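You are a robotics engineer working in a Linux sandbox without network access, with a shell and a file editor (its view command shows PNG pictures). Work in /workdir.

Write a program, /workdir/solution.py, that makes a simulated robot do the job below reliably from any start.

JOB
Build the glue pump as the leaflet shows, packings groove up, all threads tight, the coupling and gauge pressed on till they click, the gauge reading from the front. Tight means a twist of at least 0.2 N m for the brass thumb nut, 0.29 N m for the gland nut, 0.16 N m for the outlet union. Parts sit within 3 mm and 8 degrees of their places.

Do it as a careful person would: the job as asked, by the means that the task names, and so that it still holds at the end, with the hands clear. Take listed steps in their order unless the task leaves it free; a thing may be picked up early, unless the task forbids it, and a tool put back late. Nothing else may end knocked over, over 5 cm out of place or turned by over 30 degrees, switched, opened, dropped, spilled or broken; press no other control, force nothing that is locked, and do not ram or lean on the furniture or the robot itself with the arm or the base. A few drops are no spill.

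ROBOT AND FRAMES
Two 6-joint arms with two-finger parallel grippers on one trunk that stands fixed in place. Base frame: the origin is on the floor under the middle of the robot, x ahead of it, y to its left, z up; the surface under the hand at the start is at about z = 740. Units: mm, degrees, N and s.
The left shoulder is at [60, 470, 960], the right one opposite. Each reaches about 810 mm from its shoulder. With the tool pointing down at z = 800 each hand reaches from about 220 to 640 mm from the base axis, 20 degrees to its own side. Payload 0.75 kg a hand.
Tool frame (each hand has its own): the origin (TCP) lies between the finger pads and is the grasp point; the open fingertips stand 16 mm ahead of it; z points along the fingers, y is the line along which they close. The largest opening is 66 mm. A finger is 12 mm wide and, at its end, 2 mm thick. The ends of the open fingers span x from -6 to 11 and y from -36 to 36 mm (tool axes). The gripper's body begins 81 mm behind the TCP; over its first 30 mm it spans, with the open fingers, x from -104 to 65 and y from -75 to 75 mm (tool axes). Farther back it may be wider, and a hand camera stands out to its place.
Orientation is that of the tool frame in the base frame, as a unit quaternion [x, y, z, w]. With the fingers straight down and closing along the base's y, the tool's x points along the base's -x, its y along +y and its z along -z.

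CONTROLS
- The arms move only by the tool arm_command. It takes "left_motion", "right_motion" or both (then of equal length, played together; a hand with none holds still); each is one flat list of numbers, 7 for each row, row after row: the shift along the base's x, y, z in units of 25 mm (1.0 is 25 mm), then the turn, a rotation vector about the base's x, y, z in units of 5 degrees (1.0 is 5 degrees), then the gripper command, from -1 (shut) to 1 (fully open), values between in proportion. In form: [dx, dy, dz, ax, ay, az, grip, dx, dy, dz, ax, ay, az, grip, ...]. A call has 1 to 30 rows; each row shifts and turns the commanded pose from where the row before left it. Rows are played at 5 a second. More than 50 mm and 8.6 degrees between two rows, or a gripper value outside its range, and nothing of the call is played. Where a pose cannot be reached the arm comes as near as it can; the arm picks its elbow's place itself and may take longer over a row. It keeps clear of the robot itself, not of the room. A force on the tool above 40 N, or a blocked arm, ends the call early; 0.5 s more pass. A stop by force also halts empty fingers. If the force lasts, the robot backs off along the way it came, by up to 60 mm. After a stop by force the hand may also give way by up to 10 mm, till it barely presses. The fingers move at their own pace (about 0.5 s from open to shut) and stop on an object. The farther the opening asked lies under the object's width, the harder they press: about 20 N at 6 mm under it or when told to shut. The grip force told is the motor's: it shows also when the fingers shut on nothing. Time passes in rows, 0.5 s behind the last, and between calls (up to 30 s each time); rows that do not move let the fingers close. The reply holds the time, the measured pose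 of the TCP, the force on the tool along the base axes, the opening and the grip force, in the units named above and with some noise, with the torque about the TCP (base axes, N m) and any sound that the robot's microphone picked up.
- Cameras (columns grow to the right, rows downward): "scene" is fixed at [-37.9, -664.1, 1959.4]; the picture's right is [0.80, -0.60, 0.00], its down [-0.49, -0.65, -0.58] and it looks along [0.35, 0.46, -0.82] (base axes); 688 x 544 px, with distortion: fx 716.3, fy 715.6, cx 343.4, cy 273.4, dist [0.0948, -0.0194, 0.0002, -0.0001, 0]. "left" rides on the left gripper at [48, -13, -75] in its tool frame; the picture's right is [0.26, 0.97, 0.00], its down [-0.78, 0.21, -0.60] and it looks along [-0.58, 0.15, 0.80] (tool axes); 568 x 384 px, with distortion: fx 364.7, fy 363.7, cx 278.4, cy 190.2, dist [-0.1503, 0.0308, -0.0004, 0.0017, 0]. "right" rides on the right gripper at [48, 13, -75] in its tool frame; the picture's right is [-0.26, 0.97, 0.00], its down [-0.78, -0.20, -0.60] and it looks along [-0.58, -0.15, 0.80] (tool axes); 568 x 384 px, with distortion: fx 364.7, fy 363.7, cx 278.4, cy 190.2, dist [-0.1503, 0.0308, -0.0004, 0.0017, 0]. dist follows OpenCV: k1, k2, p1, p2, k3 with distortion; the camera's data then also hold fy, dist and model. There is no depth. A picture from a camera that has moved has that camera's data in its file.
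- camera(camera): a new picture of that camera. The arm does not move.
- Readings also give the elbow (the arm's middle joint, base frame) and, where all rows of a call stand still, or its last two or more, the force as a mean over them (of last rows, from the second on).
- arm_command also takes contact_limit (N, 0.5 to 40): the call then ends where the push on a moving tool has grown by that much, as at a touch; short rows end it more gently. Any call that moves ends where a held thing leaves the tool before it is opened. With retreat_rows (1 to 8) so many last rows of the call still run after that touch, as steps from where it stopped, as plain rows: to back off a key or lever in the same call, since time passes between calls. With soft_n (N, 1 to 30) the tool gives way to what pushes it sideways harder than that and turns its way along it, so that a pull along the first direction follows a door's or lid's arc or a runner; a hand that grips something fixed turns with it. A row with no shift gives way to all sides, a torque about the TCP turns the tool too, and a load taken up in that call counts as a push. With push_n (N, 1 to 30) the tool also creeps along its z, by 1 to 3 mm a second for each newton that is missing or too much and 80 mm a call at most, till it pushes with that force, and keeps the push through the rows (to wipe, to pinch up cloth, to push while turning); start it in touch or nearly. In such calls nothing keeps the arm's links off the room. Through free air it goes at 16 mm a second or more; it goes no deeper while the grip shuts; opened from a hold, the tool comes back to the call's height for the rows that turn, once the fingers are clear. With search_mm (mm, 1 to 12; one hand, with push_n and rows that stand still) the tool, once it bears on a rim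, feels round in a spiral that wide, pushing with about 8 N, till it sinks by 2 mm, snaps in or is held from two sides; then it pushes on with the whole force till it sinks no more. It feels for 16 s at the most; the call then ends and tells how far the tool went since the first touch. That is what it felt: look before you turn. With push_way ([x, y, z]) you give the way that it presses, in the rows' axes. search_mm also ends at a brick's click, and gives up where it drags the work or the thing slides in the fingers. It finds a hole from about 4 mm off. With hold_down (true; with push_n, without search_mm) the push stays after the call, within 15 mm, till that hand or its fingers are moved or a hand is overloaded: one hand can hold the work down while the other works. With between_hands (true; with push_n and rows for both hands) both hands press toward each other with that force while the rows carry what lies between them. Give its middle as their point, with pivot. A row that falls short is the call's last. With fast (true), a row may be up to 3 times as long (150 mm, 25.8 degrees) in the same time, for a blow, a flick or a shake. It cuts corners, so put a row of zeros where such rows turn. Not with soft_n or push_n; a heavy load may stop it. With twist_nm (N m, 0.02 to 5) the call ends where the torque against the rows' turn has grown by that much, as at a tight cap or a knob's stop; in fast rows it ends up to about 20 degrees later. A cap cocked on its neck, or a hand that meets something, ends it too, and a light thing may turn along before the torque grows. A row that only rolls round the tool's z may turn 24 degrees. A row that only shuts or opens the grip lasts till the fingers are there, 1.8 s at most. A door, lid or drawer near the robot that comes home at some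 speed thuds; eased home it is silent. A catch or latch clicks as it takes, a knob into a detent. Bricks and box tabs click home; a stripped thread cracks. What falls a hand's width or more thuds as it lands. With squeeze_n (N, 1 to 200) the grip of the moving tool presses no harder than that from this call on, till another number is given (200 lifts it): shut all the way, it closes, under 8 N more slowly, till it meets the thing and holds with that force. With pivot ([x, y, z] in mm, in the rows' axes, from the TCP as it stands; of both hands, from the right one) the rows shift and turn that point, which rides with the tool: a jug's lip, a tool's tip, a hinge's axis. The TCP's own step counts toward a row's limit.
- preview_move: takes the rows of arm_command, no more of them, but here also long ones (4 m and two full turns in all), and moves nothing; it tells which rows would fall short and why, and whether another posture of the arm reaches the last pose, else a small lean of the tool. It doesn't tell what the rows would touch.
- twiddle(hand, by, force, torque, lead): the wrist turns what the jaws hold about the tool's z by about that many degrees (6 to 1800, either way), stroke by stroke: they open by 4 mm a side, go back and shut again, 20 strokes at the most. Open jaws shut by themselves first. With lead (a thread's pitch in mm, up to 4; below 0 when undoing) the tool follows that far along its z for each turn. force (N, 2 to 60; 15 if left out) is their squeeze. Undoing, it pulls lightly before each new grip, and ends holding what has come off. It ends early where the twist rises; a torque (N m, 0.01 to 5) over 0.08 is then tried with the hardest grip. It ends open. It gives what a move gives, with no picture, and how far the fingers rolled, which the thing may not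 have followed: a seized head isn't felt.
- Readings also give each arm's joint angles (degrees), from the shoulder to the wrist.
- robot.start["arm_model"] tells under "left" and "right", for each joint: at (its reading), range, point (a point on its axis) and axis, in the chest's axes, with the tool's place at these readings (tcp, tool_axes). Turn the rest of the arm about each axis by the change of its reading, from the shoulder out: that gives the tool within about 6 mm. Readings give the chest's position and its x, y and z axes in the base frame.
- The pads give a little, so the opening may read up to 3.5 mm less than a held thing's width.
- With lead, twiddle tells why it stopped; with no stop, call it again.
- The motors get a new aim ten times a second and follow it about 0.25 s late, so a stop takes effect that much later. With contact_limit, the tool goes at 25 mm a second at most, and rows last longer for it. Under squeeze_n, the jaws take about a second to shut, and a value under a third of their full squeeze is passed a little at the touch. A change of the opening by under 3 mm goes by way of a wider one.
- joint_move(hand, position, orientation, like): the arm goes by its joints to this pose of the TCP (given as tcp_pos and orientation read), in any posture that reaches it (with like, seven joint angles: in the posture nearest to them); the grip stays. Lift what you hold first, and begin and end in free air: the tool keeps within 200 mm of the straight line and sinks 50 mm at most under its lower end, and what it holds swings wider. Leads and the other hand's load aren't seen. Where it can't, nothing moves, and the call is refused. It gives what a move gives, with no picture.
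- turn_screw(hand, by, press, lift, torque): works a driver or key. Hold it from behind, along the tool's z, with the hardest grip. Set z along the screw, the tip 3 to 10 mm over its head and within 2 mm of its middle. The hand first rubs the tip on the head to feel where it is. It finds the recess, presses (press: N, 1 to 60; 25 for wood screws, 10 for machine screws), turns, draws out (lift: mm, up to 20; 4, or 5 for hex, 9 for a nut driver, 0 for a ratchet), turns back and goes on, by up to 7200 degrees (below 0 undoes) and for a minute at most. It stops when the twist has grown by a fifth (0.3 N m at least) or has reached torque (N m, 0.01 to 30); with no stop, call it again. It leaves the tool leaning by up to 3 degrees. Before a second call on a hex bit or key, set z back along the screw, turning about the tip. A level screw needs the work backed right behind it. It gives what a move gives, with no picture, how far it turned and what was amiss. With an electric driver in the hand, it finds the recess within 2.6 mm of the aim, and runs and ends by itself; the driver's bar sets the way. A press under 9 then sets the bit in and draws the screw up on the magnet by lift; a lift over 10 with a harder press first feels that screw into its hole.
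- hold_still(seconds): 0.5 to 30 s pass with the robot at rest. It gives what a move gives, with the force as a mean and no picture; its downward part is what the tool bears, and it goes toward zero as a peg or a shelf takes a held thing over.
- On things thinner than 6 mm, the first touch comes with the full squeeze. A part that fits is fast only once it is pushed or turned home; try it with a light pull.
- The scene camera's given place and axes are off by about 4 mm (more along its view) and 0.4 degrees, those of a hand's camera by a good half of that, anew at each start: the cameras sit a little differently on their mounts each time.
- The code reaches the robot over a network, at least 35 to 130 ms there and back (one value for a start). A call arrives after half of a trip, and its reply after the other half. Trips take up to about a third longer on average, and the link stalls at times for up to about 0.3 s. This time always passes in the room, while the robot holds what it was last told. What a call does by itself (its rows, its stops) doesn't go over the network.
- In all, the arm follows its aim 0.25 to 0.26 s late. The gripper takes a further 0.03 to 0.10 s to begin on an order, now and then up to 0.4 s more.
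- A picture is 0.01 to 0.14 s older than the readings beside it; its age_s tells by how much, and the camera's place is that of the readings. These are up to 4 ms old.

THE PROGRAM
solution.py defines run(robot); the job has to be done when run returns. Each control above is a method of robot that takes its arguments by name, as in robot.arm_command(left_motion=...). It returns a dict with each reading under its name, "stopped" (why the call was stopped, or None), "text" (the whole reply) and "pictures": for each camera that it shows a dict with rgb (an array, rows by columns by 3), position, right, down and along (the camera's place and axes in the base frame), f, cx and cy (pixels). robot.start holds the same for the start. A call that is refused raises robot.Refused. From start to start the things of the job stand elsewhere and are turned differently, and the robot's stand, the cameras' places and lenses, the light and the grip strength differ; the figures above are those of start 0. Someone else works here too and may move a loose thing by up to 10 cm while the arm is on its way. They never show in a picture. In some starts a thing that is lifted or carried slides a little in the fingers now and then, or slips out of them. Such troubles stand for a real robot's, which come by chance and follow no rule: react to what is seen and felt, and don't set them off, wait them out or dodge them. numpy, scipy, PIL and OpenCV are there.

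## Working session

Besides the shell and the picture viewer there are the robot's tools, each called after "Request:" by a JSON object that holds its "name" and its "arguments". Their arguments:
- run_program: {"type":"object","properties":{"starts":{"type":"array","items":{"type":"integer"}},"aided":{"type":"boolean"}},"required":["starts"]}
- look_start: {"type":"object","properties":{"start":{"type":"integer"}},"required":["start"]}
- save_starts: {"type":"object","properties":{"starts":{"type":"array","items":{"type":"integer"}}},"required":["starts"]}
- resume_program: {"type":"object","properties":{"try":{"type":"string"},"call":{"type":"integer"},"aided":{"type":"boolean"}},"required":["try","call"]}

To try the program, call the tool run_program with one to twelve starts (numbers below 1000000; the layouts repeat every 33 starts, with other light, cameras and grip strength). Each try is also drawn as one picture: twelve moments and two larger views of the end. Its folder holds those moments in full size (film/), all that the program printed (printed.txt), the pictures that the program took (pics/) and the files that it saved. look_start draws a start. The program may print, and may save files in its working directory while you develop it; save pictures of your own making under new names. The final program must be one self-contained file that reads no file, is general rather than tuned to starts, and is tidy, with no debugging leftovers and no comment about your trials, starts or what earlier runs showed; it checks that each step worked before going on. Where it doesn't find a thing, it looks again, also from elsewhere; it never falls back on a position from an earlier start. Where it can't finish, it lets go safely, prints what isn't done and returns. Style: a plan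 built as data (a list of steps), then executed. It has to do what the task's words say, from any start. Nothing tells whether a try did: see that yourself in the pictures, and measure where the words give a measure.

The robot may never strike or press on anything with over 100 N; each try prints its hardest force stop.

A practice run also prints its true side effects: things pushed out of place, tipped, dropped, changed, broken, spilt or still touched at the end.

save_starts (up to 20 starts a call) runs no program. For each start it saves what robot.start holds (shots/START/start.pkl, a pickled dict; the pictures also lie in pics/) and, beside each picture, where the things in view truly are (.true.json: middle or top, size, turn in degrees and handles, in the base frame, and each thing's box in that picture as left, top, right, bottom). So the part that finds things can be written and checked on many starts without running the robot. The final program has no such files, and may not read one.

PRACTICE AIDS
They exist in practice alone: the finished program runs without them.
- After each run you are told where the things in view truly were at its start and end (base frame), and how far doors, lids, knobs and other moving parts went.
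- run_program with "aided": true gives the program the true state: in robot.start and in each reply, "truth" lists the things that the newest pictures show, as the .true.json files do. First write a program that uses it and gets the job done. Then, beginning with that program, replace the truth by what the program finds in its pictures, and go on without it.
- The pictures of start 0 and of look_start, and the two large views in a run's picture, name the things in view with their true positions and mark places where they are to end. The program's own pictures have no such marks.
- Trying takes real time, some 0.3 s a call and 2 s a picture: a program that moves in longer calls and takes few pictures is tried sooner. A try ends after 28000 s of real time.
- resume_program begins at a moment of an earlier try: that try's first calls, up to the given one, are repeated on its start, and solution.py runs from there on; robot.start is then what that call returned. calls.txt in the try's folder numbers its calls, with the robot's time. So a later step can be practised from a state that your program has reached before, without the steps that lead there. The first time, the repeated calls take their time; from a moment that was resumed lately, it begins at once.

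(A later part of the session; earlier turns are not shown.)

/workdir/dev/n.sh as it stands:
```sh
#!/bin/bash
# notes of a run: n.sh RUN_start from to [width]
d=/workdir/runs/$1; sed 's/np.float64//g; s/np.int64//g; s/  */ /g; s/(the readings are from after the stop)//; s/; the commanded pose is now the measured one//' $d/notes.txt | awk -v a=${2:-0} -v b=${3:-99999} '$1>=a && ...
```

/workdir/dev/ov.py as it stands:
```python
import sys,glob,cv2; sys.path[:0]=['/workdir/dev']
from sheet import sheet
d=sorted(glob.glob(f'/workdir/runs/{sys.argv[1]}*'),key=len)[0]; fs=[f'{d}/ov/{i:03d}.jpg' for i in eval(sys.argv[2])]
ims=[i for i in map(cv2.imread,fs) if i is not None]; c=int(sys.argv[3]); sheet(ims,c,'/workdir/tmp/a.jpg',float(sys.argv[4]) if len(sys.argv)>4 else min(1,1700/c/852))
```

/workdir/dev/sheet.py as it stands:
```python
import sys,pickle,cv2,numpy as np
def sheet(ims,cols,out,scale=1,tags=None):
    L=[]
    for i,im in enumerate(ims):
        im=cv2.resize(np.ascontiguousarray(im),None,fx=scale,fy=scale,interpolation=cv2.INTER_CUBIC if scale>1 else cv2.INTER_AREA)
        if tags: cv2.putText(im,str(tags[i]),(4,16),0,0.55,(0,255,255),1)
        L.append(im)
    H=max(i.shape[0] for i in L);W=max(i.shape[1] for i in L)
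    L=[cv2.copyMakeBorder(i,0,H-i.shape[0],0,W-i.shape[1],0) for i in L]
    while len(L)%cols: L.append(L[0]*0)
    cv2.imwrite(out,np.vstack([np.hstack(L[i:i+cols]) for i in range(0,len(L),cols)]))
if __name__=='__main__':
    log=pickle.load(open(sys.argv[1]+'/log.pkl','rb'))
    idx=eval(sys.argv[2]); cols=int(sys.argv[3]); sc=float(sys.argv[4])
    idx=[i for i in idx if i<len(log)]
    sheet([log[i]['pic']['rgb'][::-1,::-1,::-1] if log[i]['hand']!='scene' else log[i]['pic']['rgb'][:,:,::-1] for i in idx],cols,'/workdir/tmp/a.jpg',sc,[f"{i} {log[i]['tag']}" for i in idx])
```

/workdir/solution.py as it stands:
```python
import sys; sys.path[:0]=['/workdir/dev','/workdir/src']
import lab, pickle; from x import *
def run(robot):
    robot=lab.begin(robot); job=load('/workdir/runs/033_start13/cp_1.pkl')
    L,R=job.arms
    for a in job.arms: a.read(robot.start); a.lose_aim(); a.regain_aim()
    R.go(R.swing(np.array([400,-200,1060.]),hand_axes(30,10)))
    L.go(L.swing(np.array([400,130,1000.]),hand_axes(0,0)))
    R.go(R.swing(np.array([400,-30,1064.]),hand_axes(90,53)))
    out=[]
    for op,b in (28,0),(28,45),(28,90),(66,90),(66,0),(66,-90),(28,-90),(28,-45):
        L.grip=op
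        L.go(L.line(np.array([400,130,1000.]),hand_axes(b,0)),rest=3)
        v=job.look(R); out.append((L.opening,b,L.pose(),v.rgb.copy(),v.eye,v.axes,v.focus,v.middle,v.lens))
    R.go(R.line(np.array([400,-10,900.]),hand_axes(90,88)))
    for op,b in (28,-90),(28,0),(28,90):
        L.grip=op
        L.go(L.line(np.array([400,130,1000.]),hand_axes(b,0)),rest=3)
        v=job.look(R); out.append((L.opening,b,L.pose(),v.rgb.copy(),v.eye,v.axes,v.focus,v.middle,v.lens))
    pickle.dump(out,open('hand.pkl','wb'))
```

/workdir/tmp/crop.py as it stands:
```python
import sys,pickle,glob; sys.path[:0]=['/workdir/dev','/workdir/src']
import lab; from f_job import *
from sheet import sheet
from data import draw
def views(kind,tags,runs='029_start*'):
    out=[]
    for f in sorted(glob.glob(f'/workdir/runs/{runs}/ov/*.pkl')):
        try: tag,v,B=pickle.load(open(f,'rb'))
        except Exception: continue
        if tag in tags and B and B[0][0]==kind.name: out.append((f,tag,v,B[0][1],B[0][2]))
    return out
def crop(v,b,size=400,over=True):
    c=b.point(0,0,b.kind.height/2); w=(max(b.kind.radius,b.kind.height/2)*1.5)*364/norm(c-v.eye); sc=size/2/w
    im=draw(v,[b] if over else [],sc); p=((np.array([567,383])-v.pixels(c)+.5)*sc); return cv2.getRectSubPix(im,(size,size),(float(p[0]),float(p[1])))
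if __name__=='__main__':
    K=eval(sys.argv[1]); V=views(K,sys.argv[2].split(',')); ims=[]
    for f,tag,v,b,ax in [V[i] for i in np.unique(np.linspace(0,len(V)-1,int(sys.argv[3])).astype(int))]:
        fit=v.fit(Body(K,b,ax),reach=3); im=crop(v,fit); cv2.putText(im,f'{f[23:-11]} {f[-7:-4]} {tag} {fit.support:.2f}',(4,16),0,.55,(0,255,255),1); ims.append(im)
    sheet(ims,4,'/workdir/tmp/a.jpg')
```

View /workdir/tmp/a.jpg

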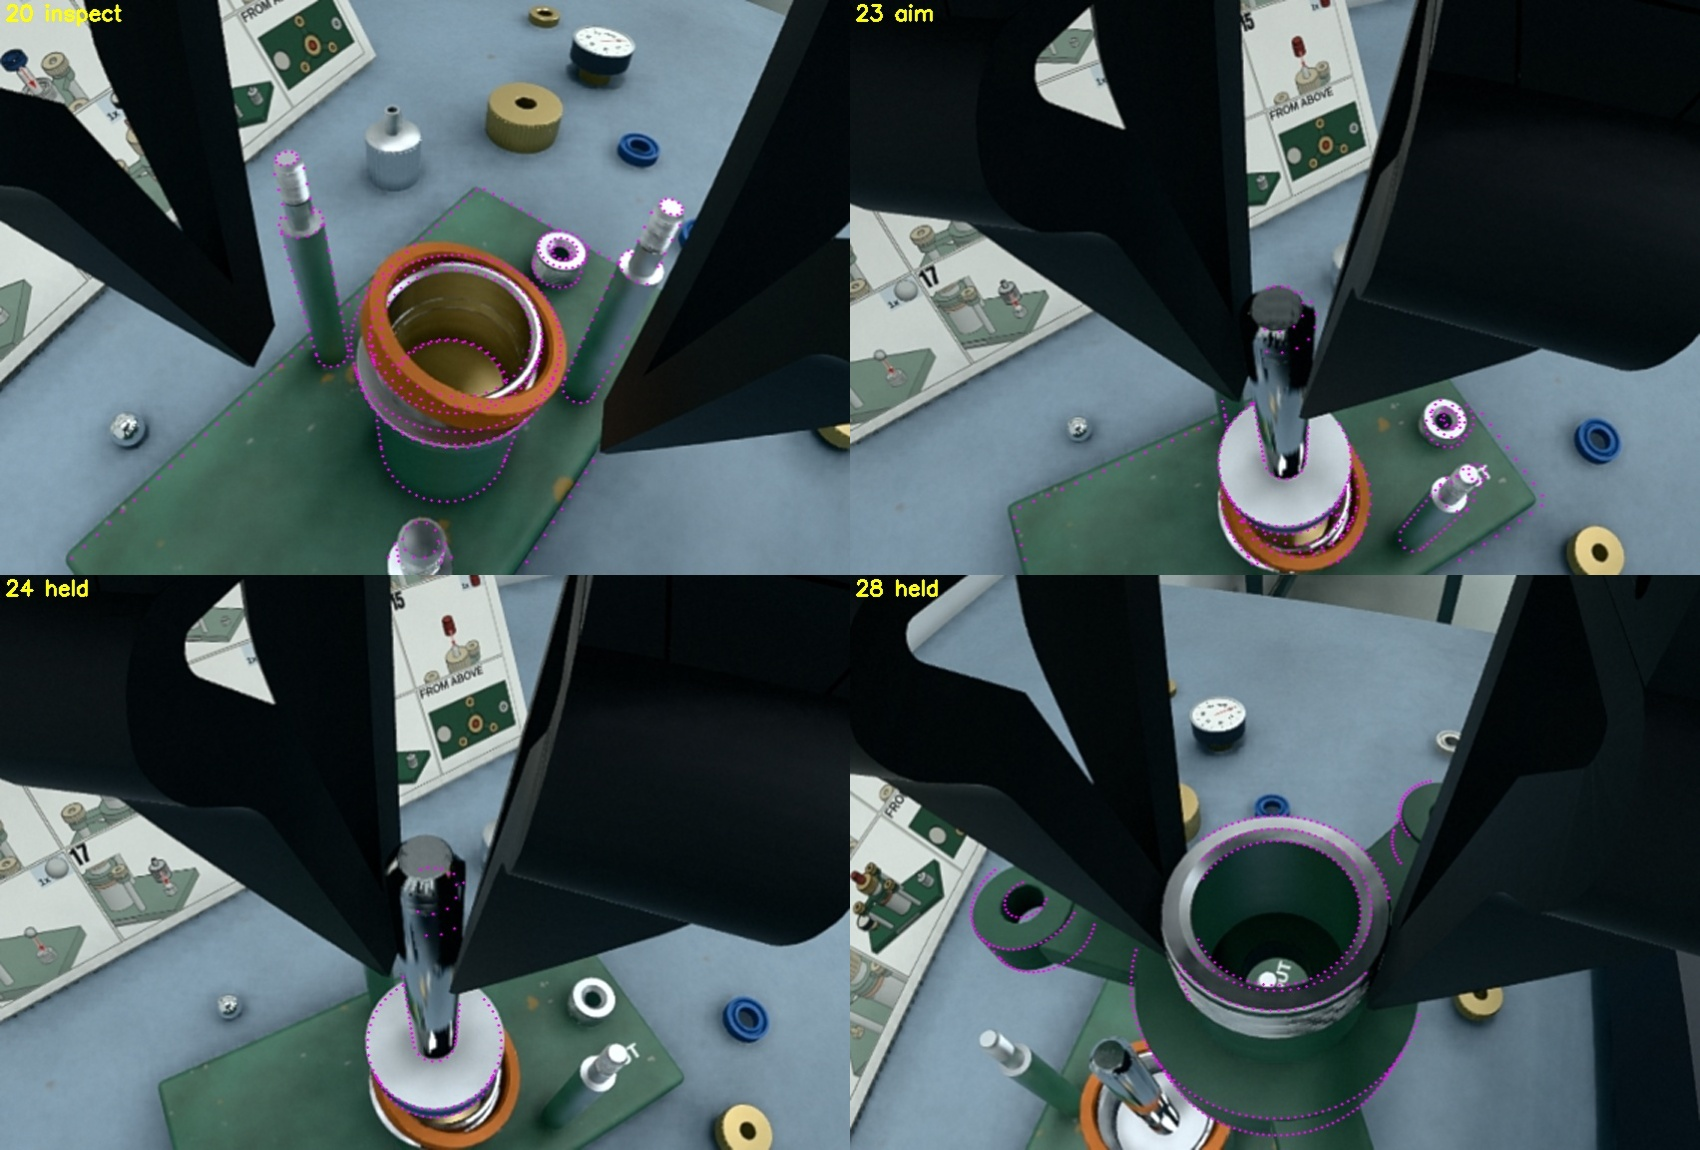

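```bash
cd /workdir; bash dev/n.sh 033_start27 0 9999 260 | grep -A26 "plan kind=support" | head -28 | grep -v "descend\|trim\|pick\|grip" | sed 's/\[pump[a-z ]* \[[^]]*\] \(s[0-9.]*\)[^]]*\]/P\1/' | cut -c1-230; bash dev/n.sh 033_start12 0 9999 130 | grep -B12 -A3 "did not go on" | grep -v "descend\|pick\|grip" | head -30
```

```text
847 plan kind=support ring arm=right lean=43 cost=81.71 relay=None
868 held [support ring [351.0 124.4 926.4] s0.75 v0.78] moved=[-3.2 -0.7 2.7] tilt=[-0.1 -0.9 0.6] #78
868 aim Ps0.60 [support ring [351.0 124.4 926.4] s0.00 v0.00] moved=[0.7 0.7 0.1] yaw=-0.00 #79
879 hover d=[1.2 0.5 0.3] F=[1.8 0.3 3.6] op=24.80
880 sunk d=[ 1.0 -0.4 -1.9] F=[-0.3 -2.7 3.9] op=24.80
881 wiggled d=[-0.8 -0.4 -4.1] F=[-0.2 0.0 3.9] op=24.80
882 down d=[0.1 0.1 3.1] F=[3.4 4.0 6.1] op=24.80
886 pump Ps0.55 moved=[-0.3 -0.7 -0.0] yaw=-0.65
886 inspect [support ring [351.3 118.0 877.6] s0.57 v0.77] Ps0.00 d=[-0.8 0.5 30.6] tilt=0.65 all=0.48@29 0.57@31 0.40@37 0.45@39 0.43@39 0.42@40 truth=ring(359,113,111 t0 y166) #80
886 TROUBLE why=it sits too high
887 plan kind=support ring arm=left lean=0 cost=2.46 relay=None
896 TROUBLE why=the fingers did not close on the support ring
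898 plan kind=support ring arm=left lean=0 cost=2.83 relay=None
903 search ev=[] #83
905 search ev=[] #84
907 search ev=[] #85
909 search ev=[] #86
911 search ev=[] #87
277 trim tries=1 miss=[0.3 0.2]
283 held [thumb nut [465.8 131.7 888.6] s0.74 v0.74] moved=[-0.2 0.6 0.5] tilt=[-0.0 -1.2 0.0] #32
283 aim [pump foot [407.9 133.9 740.0] s0.29 v0.95] [thumb nut [465.8 131.7 888.6] s0.00 v0.00] moved=[ 0.6 -1.2 0.0] yaw=0.00 #33
288 trim tries=3 miss=[ 0.1 -0.2]
288 hover d=[ 0.3 -0.0 2.4] F=[-14.4 11.0 -1.1] op=25.70
289 sunk d=[ 2.2 -1.1 -0.3] F=[ 3.5 -2.6 7.9] op=25.70
291 wiggled d=[ 3.0 -2.9 -0.1] F=[-3.0 2.0 6.9] op=25.70
293 wiggled d=[ 3.9 -3.1 -0.4] F=[ 0.9 -0.7 9.0] op=25.70
295 wiggled d=[ 4.7 -5.6 -1.0] F=[ 5.0 -3.9 10.5] op=25.70
295 TROUBLE why=it did not go on
298 held [thumb nut [463.3 133.2 886.5] s0.75 v0.73] moved=[0.6 0.1 0.1] tilt=[-0.1 4.5 0.2] #34
298 aim [pump foot [408.1 134.3 739.9] s0.26 v0.85] [thumb nut [463.3 133.2 886.5] s0.00 v0.00] moved=[ 0.8 -0.8 -0.1] yaw=-0.02 #
```

```bash
cd /workdir; python3 dev/ov.py 033_start27 "[79,80]" 2; cp tmp/a.jpg tmp/a1.jpg;  python3 dev/ov.py 033_start12 "[33,35]" 2; cp tmp/a.jpg tmp/a2.jpg; python3 -c "
import cv2,numpy as np
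cv2.imwrite('tmp/a.jpg',np.vstack([cv2.imread(f'tmp/a{i}.jpg') for i in (1,2)]))"
```

```text
(no output)
```

View /workdir/tmp/a.jpg

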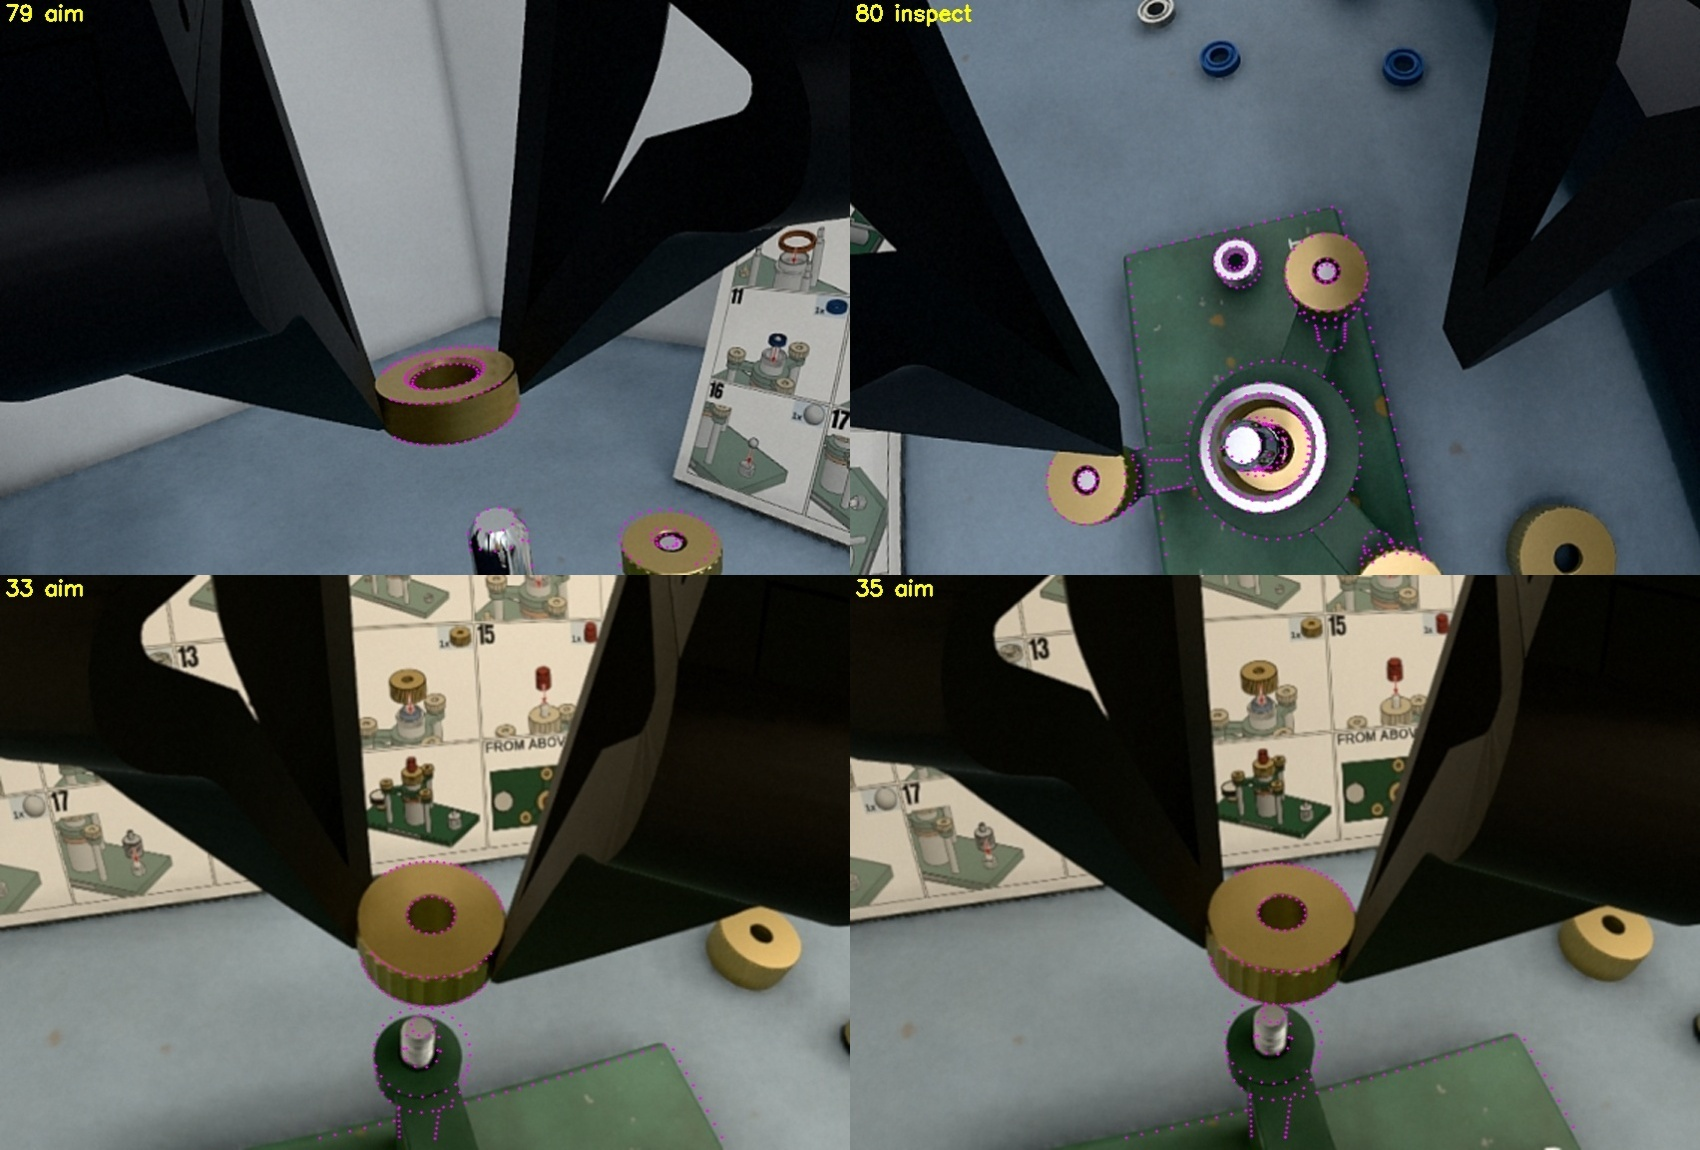

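```bash
cd /workdir; cat tmp/refine.py | head -50; grep -h "pick .top casting\|held .top casting\|inspect .top casting" runs/033_start{0,3,12,13}/notes.txt | sed 's/\(.\{75\}\).* #/\1 #/'
```

```text
import sys; sys.path[:0]=['/workdir/tmp']
from crop import *
def tune(K,make,p,steps,V,rounds=2):
    for f,tag,v,b,ax in V: v.__dict__['pic']=v.picture
    def score(p,show=False):
        k=make(*p); F=[v.fit(Body(k,b,ax),reach=0,doubt=(4,4,.7 if tag=='pick' else 2,.01,.01,1) if tag!='held' else (3,3,2,3,3,1)) for f,tag,v,b,ax in V]
        if show: print(' '.join(f'{x.support:.2f}' for x in F)); return F
        return np.mean([x.support for x in F])
    print('start',round(score(p),3))
    for it in range(rounds):
        for i,d in enumerate(steps):
            if d: p[i]=round(max([p[i]+k*d for k in(-2,-1,0,1,2)],key=lambda x:score(p[:i]+[x]+p[i+1:])),2)
        print(K.name,p,round(score(p),3),flush=True)
    F=score(p,True); return [crop(v,x) for (f,tag,v,b,ax),x in zip(V,F)]
View.picture=property(lambda s:s.__dict__['pic'] if 'pic' in s.__dict__ else cv2.GaussianBlur(s.rgb.astype(np.float32),(0,0),.7))
def some(K,n,ok=lambda f:True):
    V=[x for x in views(K,['pick','held']) if ok(x[0]) and x[2].fit(Body(K,x[3],x[4])).support>.28]
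    return [V[i] for i in np.unique(np.linspace(0,len(V)-1,n).astype(int))]
w=sys.argv[1]
if w=='gauge': ims=tune(GAUGE,lambda a,b,c,d,e,f:Kind('g','white',(30,0,20),[(0,a),(b,a),(c,d),(c,d-2,0),(f,d-2,0),(f,e),(19.5,e-2,0),(11.5,e-2,0),(11.5,0)]),[30,20,22.4,29.5,15,22],[.2,.15,.15,.4,.7,.25],some(GAUGE,10,lambda f:not('start8' in f and int(f[-7:-4])>109)))
if w=='cyl': ims=tune(CYLINDER,lambda a,b,c,d,f:Kind('g','steel',(76,20,22),[(a,0,0),(a,76),(b,76),(b,c),(d,c),(d,c-3,0),(f,c-3,0),(f,0)]),[19.5,22,62,27,24],[.15,.12,.4,.2,.3],some(CYLINDER,10))
sheet(ims[:4],4,f'/workdir/tmp/r_{w}.jpg')
232 pick [top casting [639.7 428.7 740.0] s0.46 v1.00] moved=[-0.5 -0.1 -0. #25
238 held [top casting [398.0 -13.9 925.2] s0.57 v0.43] moved=[-2.0  0.4  0. #26
273 inspect [top casting [434.1   1.6 829.3] s0.50 v0.93] [pump foot [433.2 #28
234 pick [top casting [490.1 292.3 740.0] s0.43 v0.97] moved=[ 1.4 -0.2 -0. #25
241 held [top casting [407.7  24.4 926.1] s0.55 v0.42] moved=[-0.8 -0.1  0. #26
266 inspect [top casting [434.5  57.5 828.5] s0.50 v0.94] [pump foot [434.3 #28
224 pick [top casting [477.1 352.7 740.0] s0.46 v0.95] moved=[ 0.4  0.2 -0. #26
232 held [top casting [421.3 174.4 925.4] s0.40 v0.71] moved=[-0.3  1.1  0. #27
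255 inspect [top casting [408.1 133.9 828.8] s0.52 v0.86] [pump foot [407.3 #29
234 pick [top casting [638.3 413.5 740.0] s0.44 v1.00] moved=[-0.7  0.1 -0. #27
244 held [top casting [426.0  84.5 929.2] s0.51 v0.55] moved=[-1.3  0.5 -0. #28
267 inspect [top casting [408.8 117.7 828.7] s0.48 v0.90] [pump foot [407.4 #30
```

```bash
cd /workdir; cp dev/stub.py solution.py; cat dev/stub.py; cat src/a_arm.py
```

```text
import sys; sys.path[:0]=['/workdir/dev','/workdir/src']
import lab, f_job
def run(robot): f_job.run(lab.begin(robot))
import re

import cv2
import numpy as np
from scipy import ndimage
from scipy.spatial.transform import Rotation

TABLE = 740.0
UP = np.array([0.0, 0.0, 1.0])
DOWN = np.diag([-1.0, 1.0, -1.0])
CIRCLE = np.array([(np.cos(angle), np.sin(angle), 0) for angle in np.arange(12) * np.pi / 6])
JOINTS = [0, 1, 3, 4, 5, 6]
WRIST = 200.0
REACH = 590.0
WIDEST = 66.0
norm = np.linalg.norm


class Trouble(Exception):
    """An attempt did not work."""


class Impasse(Exception):
    """Trying again would not help."""


class Stopped(Trouble):
    """A move ended early."""


def turn(vector):
    """Rotation matrix of a rotation vector in degrees."""
    return cv2.Rodrigues(np.radians(np.asarray(vector, float)))[0]


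def spin(degrees):
    return turn([0, 0, degrees])


def turn_between(before, after):
    return Rotation.from_matrix(after @ before.T).as_rotvec(degrees=True)


def heading(vector):
    return np.degrees(np.arctan2(vector[1], vector[0]))


def wrap(degrees, period=360):
    return (degrees + period / 2) % period - period / 2


def cross(a, b):
    return a[..., [1, 2, 0]] * b[..., [2, 0, 1]] - a[..., [2, 0, 1]] * b[..., [1, 2, 0]]


def hand_axes(bearing, lean=0.0):
    """Fingers down, camera looking toward bearing, fingertips leaning that way."""
    return spin(bearing) @ turn([0, -lean, 0]) @ DOWN


def squared(matrix):
    left, _, right = np.linalg.svd(np.array(matrix, float))
    return left @ right


def camera_axes(picture):
    return squared([picture["right"], picture["down"], picture["along"]]).T


# ------------------------------------------------------------------ the arms

class Arm:
    """Moves one hand to true poses, allowing for joint offsets and joint friction."""

    FRICTION = np.array([0.14, 1.2, 0.33, 0.15, 0.2, 0.3])
    SAG = np.array([0.0, -1.3, -0.45, 0.05, 0.1, 0.0])
    STIFFNESS = np.array([1350.0, 2300.0, 2700.0, 500.0, 750.0, 180.0])

    def __init__(self, robot, name, heard):
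        self.robot, self.name, self.heard = robot, name, heard
        self.errors = np.zeros(15)  # joint offsets, camera shift, camera turn, shoulder shift
        model, chest = robot.start["arm_model"][name], np.array(robot.start["chest position"])
        self.home = np.array(model["at"])[JOINTS]
        self.limits = np.array(model["range"])[JOINTS]
        self.points = np.array(model["point"])[JOINTS] + chest
        self.axes = np.array(model["axis"])[JOINTS]
        self.axes /= norm(self.axes, axis=1)[:, None]
        self.tool = np.array(model["tcp"]) + chest, squared(model["tool_axes"]).T
        self.shoulder = self.points[1]
        self.forearm = np.arange(40, 260, 25)[:, None] * np.sign(self.axes[3] @ (self.points[2] - self.points[4]))
        self.read(robot.start)
        (at, axes, _), picture = self.forward(self.joints), robot.start["pictures"][name]
        self.mount = axes.T @ (picture["position"] - at), axes.T @ camera_axes(picture)
        self.grip = self.opening
        self.sag, self.friction, self.wrist_lead = self.SAG.copy(), self.FRICTION.copy(), self.FRICTION.copy()
        self.doubt = np.array([np.diag([0.1 + 0.15 * f, 0.3 * f]) ** 2 for f in self.FRICTION])
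        self.lose_aim()

    def forward(self, joints):
        """Tool position, tool axes and Jacobian (per radian) at these joint angles."""
        rotation, shift, axes, points = np.eye(3), np.zeros(3), [], []
        for axis, point, angle in zip(self.axes, self.points, joints - self.home):
            axes.append(rotation @ axis)
            points.append(rotation @ point + shift)
            step = turn(axis * angle)
            shift = rotation @ (point - step @ point) + shift
            rotation = rotation @ step
        position, axes = rotation @ self.tool[0] + shift, np.array(axes)
        return position, rotation @ self.tool[1], np.c_[cross(axes, position - points), axes].T

    def inverse(self, position, axes, joints):
        joints = np.array(joints, float)
        for _ in range(40):
            at, turned, jacobian = self.forward(joints)
            miss = np.r_[position - at, np.radians(turn_between(turned, axes))]
            step = np.degrees(np.linalg.lstsq(jacobian, miss, rcond=None)[0])
            joints += step * min(1, 15 / (abs(step).max() + 1e-9))
            if abs(step).max() < 2e-3:
                return joints
        raise Trouble(f"the {self.name} hand does not reach {np.round(position)}")

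    def read(self, reply):
        self.reply = reply
        self.read_pose = (np.array(reply[self.name + "_tcp_pos"]),
                          Rotation.from_quat(reply[self.name + "_orientation"]).as_matrix())
        self.joints = np.array(reply[self.name + "_joint angles"])[JOINTS]
        at, _, jacobian = self.forward(self.joints)
        self.joints += np.degrees(np.linalg.pinv(jacobian[:3]) @ (self.read_pose[0] - at))
        self.opening = reply[self.name + "_opening"]
        self.listen(reply)

    def listen(self, reply):
        for sounds in re.findall(r"heard: (.*)", reply.get("text", "")):
            self.heard += re.findall(r"\w+", sounds)

    def truly(self, joints):
        position, axes, jacobian = self.forward(joints + self.errors[:6])
        return position + self.errors[12:], axes, jacobian

    def pose(self):
        """Where the tool truly is."""
        return self.truly(self.joints)[:2]

    def hull(self, joints, points):
        """These points of the tool, and the underside of the forearm, in the room."""
        position, axes, jacobian = self.truly(joints)
        under = position - WRIST * axes[:, 2] + self.forearm * jacobian[3:, 3] - 32 * UP
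        return np.vstack([position + points @ axes.T] + [under + side * jacobian[3:, 1] for side in (-22, 0, 22)])

    def solve(self, position, axes, near=None):
        """Motor angles that truly put the tool at this pose."""
        if near is None:
            out = position - WRIST * axes[:, 2] - self.shoulder
            roll = wrap(heading(axes[:, 1]) - 90 - heading(out))
            near = np.array([heading(out) * self.axes[0, 2], 20, 90, 0, 65, roll * np.sign(self.axes[5, 2])])
        return self.inverse(position - self.errors[12:], axes, near + self.errors[:6]) - self.errors[:6]

    def play(self, aims, rest=0, **options):
        """Sends motor angles as rows."""
        aims = list(aims) + [aims[-1]] * rest
        for first in range(0, len(aims), 30):
            rows, (at, turned, _) = [], self.forward(self.aim)
            for self.aim in aims[first:first + 30]:
                position, axes, _ = self.forward(self.aim)
                rows += [*(position - at) / 25, *turn_between(turned, axes) / 5, np.clip(self.grip / 33 - 1, -1, 1)]
                at, turned = position, axes
            try:
                self.read(self.robot.arm_command(**{self.name + "_motion": [float(v) for v in rows]}, **options))
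                stopped = self.reply["stopped"] or ("out of reach" in self.reply["text"] and "it fell short")
            except self.robot.Refused as refusal:
                stopped = refusal
            if stopped:
                self.lose_aim()
                raise Stopped(f"the {self.name} arm was stopped: {stopped}")
            if self.is_empty():
                raise Trouble(f"the {self.name} fingers are shut on nothing")

    def is_empty(self):
        return self.grip == 0 and self.opening < 1.2

    def lose_aim(self):
        """After a stop, the commanded pose is only roughly known."""
        self.aim, self.strain, self.way, self.sure = self.joints.copy(), np.zeros(6), np.zeros(6), False

    def regain_aim(self):
        """A move by the joints, to where the arm already is, sets the commanded pose exactly."""
        aim = self.joints + self.lead(self.joints, 0)
        position, axes, _ = self.forward(aim)
        try:
            self.read(self.robot.joint_move(hand=self.name, position=position.tolist(), like=self.reply[self.name + "_joint angles"],
                                            orientation=Rotation.from_matrix(axes).as_quat().tolist()))
            self.aim, self.way, self.sure = aim, np.zeros(6), True
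        except self.robot.Refused:
            self.sure = False

    def shares(self, joints):
        """The shares of the learnt sag and friction that each joint has in this posture."""
        position, axes, _ = self.forward(joints)
        reach = norm((position - WRIST * axes[:, 2] - self.shoulder)[:2])
        return np.array([[1, reach / 470, 1, 1, 1, 1], [1, 0.36 + reach / 800, 1, 1, 1, 1]])

    def lead(self, joints, way):
        """How far the command has to lie from these angles for the joints to move that way."""
        return (self.shares(joints) * [self.sag, way * self.friction]).sum(0)

    def slack_lead(self, share):
        """The present lead, cut back to a share of what it takes to move each joint."""
        return np.clip(self.aim - self.joints, self.lead(self.joints, -share), self.lead(self.joints, share))

    def go(self, path, rest=1, learn=True, **options):
        """Runs along motor angles, leading each joint by its friction."""
        before, last, lead, way, aims = self.joints, self.joints, self.slack_lead(0.7), np.zeros(6), []
        for joints in path:
            moving = abs(joints - last) > 0.04
            way = np.where(moving, np.sign(joints - last), way)
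            last = np.where(moving, joints, last)
            lead = np.where(moving, self.lead(joints, way), lead)
            aims.append(joints + lead)
        self.way, self.strain = way, np.zeros(6)
        self.play(self.split(aims, 3 if options.get("fast") else 1), rest, **options)
        self.doubt += np.diag([0.003, 0.002]) ** 2 * norm(self.joints[1:3] - before[1:3]) ** 2 + np.diag([2e-4, 1e-4])
        if learn and self.sure:
            self.learn_friction(way, self.joints - before)

    def learn_friction(self, way, moved):
        shares, surprises = self.shares(self.joints), self.aim - self.joints - self.lead(self.joints, way)
        for joint in np.flatnonzero(way):
            if abs(moved[joint]) > 0.06 or surprises[joint] * way[joint] > 0:
                sense, doubt = shares[:, joint] * [1, way[joint]], self.doubt[joint]
                gain = doubt @ sense / (sense @ doubt @ sense + 0.13 ** 2)
                self.sag[joint] += gain[0] * np.clip(surprises[joint], -1, 1)
                self.friction[joint] += gain[1] * np.clip(surprises[joint], -1, 1)
                doubt -= np.outer(gain, sense @ doubt)
        self.friction = np.clip(self.friction, 0.3 * self.FRICTION, 2.5 * self.FRICTION)

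    def relax(self):
        """Stops pressing, without moving."""
        self.way, self.strain = np.zeros(6), np.zeros(6)
        self.play(self.split([self.joints + self.slack_lead(0.5)]))

    def split(self, aims, stride=1):
        """Adds rows between aims that lie too far apart for one row."""
        rows, last = [], self.aim
        for aim in aims:
            (at, turned, _), (position, axes, _) = self.forward(last), self.forward(aim)
            count = int(max(norm(position - at) / 46, norm(turn_between(turned, axes)) / 8.2) / stride) + 1
            rows += list(np.linspace(last, aim, count + 1)[1:])
            last = aim
        return rows

    def line(self, position, axes, step=30.0, start=None):
        """Motor angles along a straight line that slows toward its end."""
        path = [self.joints if start is None else start]
        at, turned, _ = self.truly(path[0])
        rotation = turn_between(turned, axes)
        count = int(max(norm(position - at) / step, norm(rotation) / 6)) + 1
        shares = np.linspace(0, 1, count + 1)[1:]
        if norm(position - at) > 8:
            shares = np.r_[shares[:-1], 1 - 0.3 / count, 1]
        for share in shares:
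            path.append(self.solve(at + share * (position - at), turn(share * rotation) @ turned, path[-1]))
        return path[1:]

    def swing(self, position, axes, start=None):
        """Motor angles for a long move at height, around the shoulder."""
        start = self.joints if start is None else start
        at, goal = self.truly(start)[0], self.solve(position, axes)
        count = int(max(norm(position - at) / 38, abs(goal - start).max() / 7)) + 1
        path = []
        for share in np.r_[np.linspace(0, 1, count + 1)[1:-1], 1 - 0.3 / count]:
            joints = start + share * (goal - start)
            point, turned, _ = self.truly(joints)
            point[2] = at[2] + share * (position[2] - at[2])
            path.append(self.solve(self.within_reach(point, turned), turned, joints))
        return path + [goal]

    def within_reach(self, position, axes):
        """The position, drawn toward the shoulder as far as the arm's length asks."""
        out = position - WRIST * axes[:, 2] - self.shoulder
        spare = np.sqrt(max(REACH ** 2 - out[2] ** 2, 0)) / norm(out[:2])
        return position - np.r_[out[:2], 0] * max(1 - spare, 0)

    def rates(self, point):
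        """Where a point of the tool is, and how it moves for each degree of each joint."""
        position, axes, jacobian = self.truly(self.joints)
        return position + axes @ point, np.radians(jacobian[:3] + cross(jacobian[3:].T, axes @ point).T)

    def above(self, point, goal, height):
        """From where the shoulder alone would lower a point of the tool by that height onto goal."""
        rates = self.rates(point)[1][:, 1]
        return goal + rates * height / rates[2]

    def trim(self, point, goal, tolerance, arc=False):
        """Brings a point of the tool over goal, or onto the shoulder's arc through it.

        The joints stick and slip, so the wrist takes a run-up and tries till it comes to rest well.
        """
        for _ in range(8):
            at, rates = self.rates(point)
            miss = (self.above(point, goal, arc * (at - goal)[2]) - at)[:2]
            step = np.linalg.solve(rates[:2, 3:5], miss)
            off = abs(step) * norm(rates[:2, 3:5], axis=0) > tolerance
            if not off.any():
                break
            if norm(miss) > 5:
                position, axes = self.pose()
                self.go(self.line(position + [*miss, 0], axes))
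                continue
            way, target = np.r_[0, 0, 0, -1.0 * off, 0], self.joints + np.r_[0, 0, 0, step, 0]
            aim = np.where(way, target + self.lead(target, 0) + way * self.wrist_lead, self.aim)
            self.play([aim - way * share for share in (1.7, 1.7, 0.8, 0.2, 0)])
            self.way = np.where(way, way, self.way)
            self.wrist_lead += 0.5 * way * np.clip(target - self.joints, -0.5, 0.5)
        note("trim", tries=_, miss=miss)

    def nudge(self, step, rows):
        """A short move, in which joints that go on their way keep the lead that they were seen to need."""
        way = np.sign(step) * (abs(step) > 0.05)
        first = self.joints + np.where((way == 0) | (way == self.way), self.aim - self.joints, self.lead(self.joints, way))
        self.way = np.where(way, way, self.way)
        self.play(self.split(np.linspace(first, first + step * abs(way), rows + 1)[1:]), 1)

    def descend(self, point, goal):
        """Lowers a point of the tool onto goal with shoulder and wrist, or till it rests on something."""
        owed = 0.0
        for _ in range(5):
            at, rates = self.rates(point)
            drop = at[2] - goal[2]
            short = min(drop / 2, 0.08 * drop * (drop > 5) + 4 * (self.way[1] * rates[2, 1] >= 0))
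            if drop < 0.6 or owed > 9:
                break
            step = np.zeros(6)
            step[[1, 3, 4]] = np.linalg.solve(rates[:, [1, 3, 4]], goal + short * UP - at)
            self.nudge(step, int(drop / 5) + 2)
            owed += self.rates(point)[0][2] - goal[2] - short
        note("descend", tries=_, owed=owed, miss=self.rates(point)[0] - goal)
        if owed > 9:
            self.relax()

    def sink(self, depth, point):
        """Lowers a point of the tool with the shoulder alone, so that the wrist holds still if it meets something."""
        self.nudge(np.eye(6)[1] * -depth / self.rates(point)[1][2, 1], int(depth / 2.5) + 1)

    def wiggle(self, width, roll=0.0):
        """Lets the wrist circle and roll to and fro, widening and narrowing again; both in degrees."""
        centre = self.aim.copy()
        centre[3:] = (self.joints + self.strain + self.sag)[3:]
        shares = np.r_[np.linspace(0.35, 1, 15), np.linspace(0.9, 0, 9)]
        angles = np.arange(len(shares)) * np.pi / 3.5
        sway = shares * [width * np.cos(angles), width * np.sin(angles), roll * np.sin(0.6 * angles)]
        self.way[3:] = 0
        self.play(centre + sway.T @ np.eye(6)[3:])

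    def push(self, point, goal, force):
        """Presses straight down with that force, while the wrist keeps a point of the tool over goal."""
        at, rates = self.rates(point)
        strain = self.forward(self.joints)[2][2] * -force / self.STIFFNESS
        aim = self.aim + strain - self.strain
        aim[1:3] = (self.joints + strain + self.lead(self.joints, np.eye(6)[1] * np.sign(strain)))[1:3]
        aim[3:5] += 0.8 * np.clip(np.linalg.solve(rates[:2, 3:5], (goal - at)[:2]), -0.4, 0.4)
        self.strain = strain
        self.play(self.split(np.linspace(self.aim, aim, 3)[1:]), 1)

    def lift(self, height, step=30.0, **options):
        position, axes = self.pose()
        self.go(self.line(position + height * UP, axes, step), **options)

    def set_grip(self, opening, **options):
        self.grip = min(opening, WIDEST)
        self.doubt[1:3, 0, 0] += 0.03
        self.play([self.aim], **options)
```

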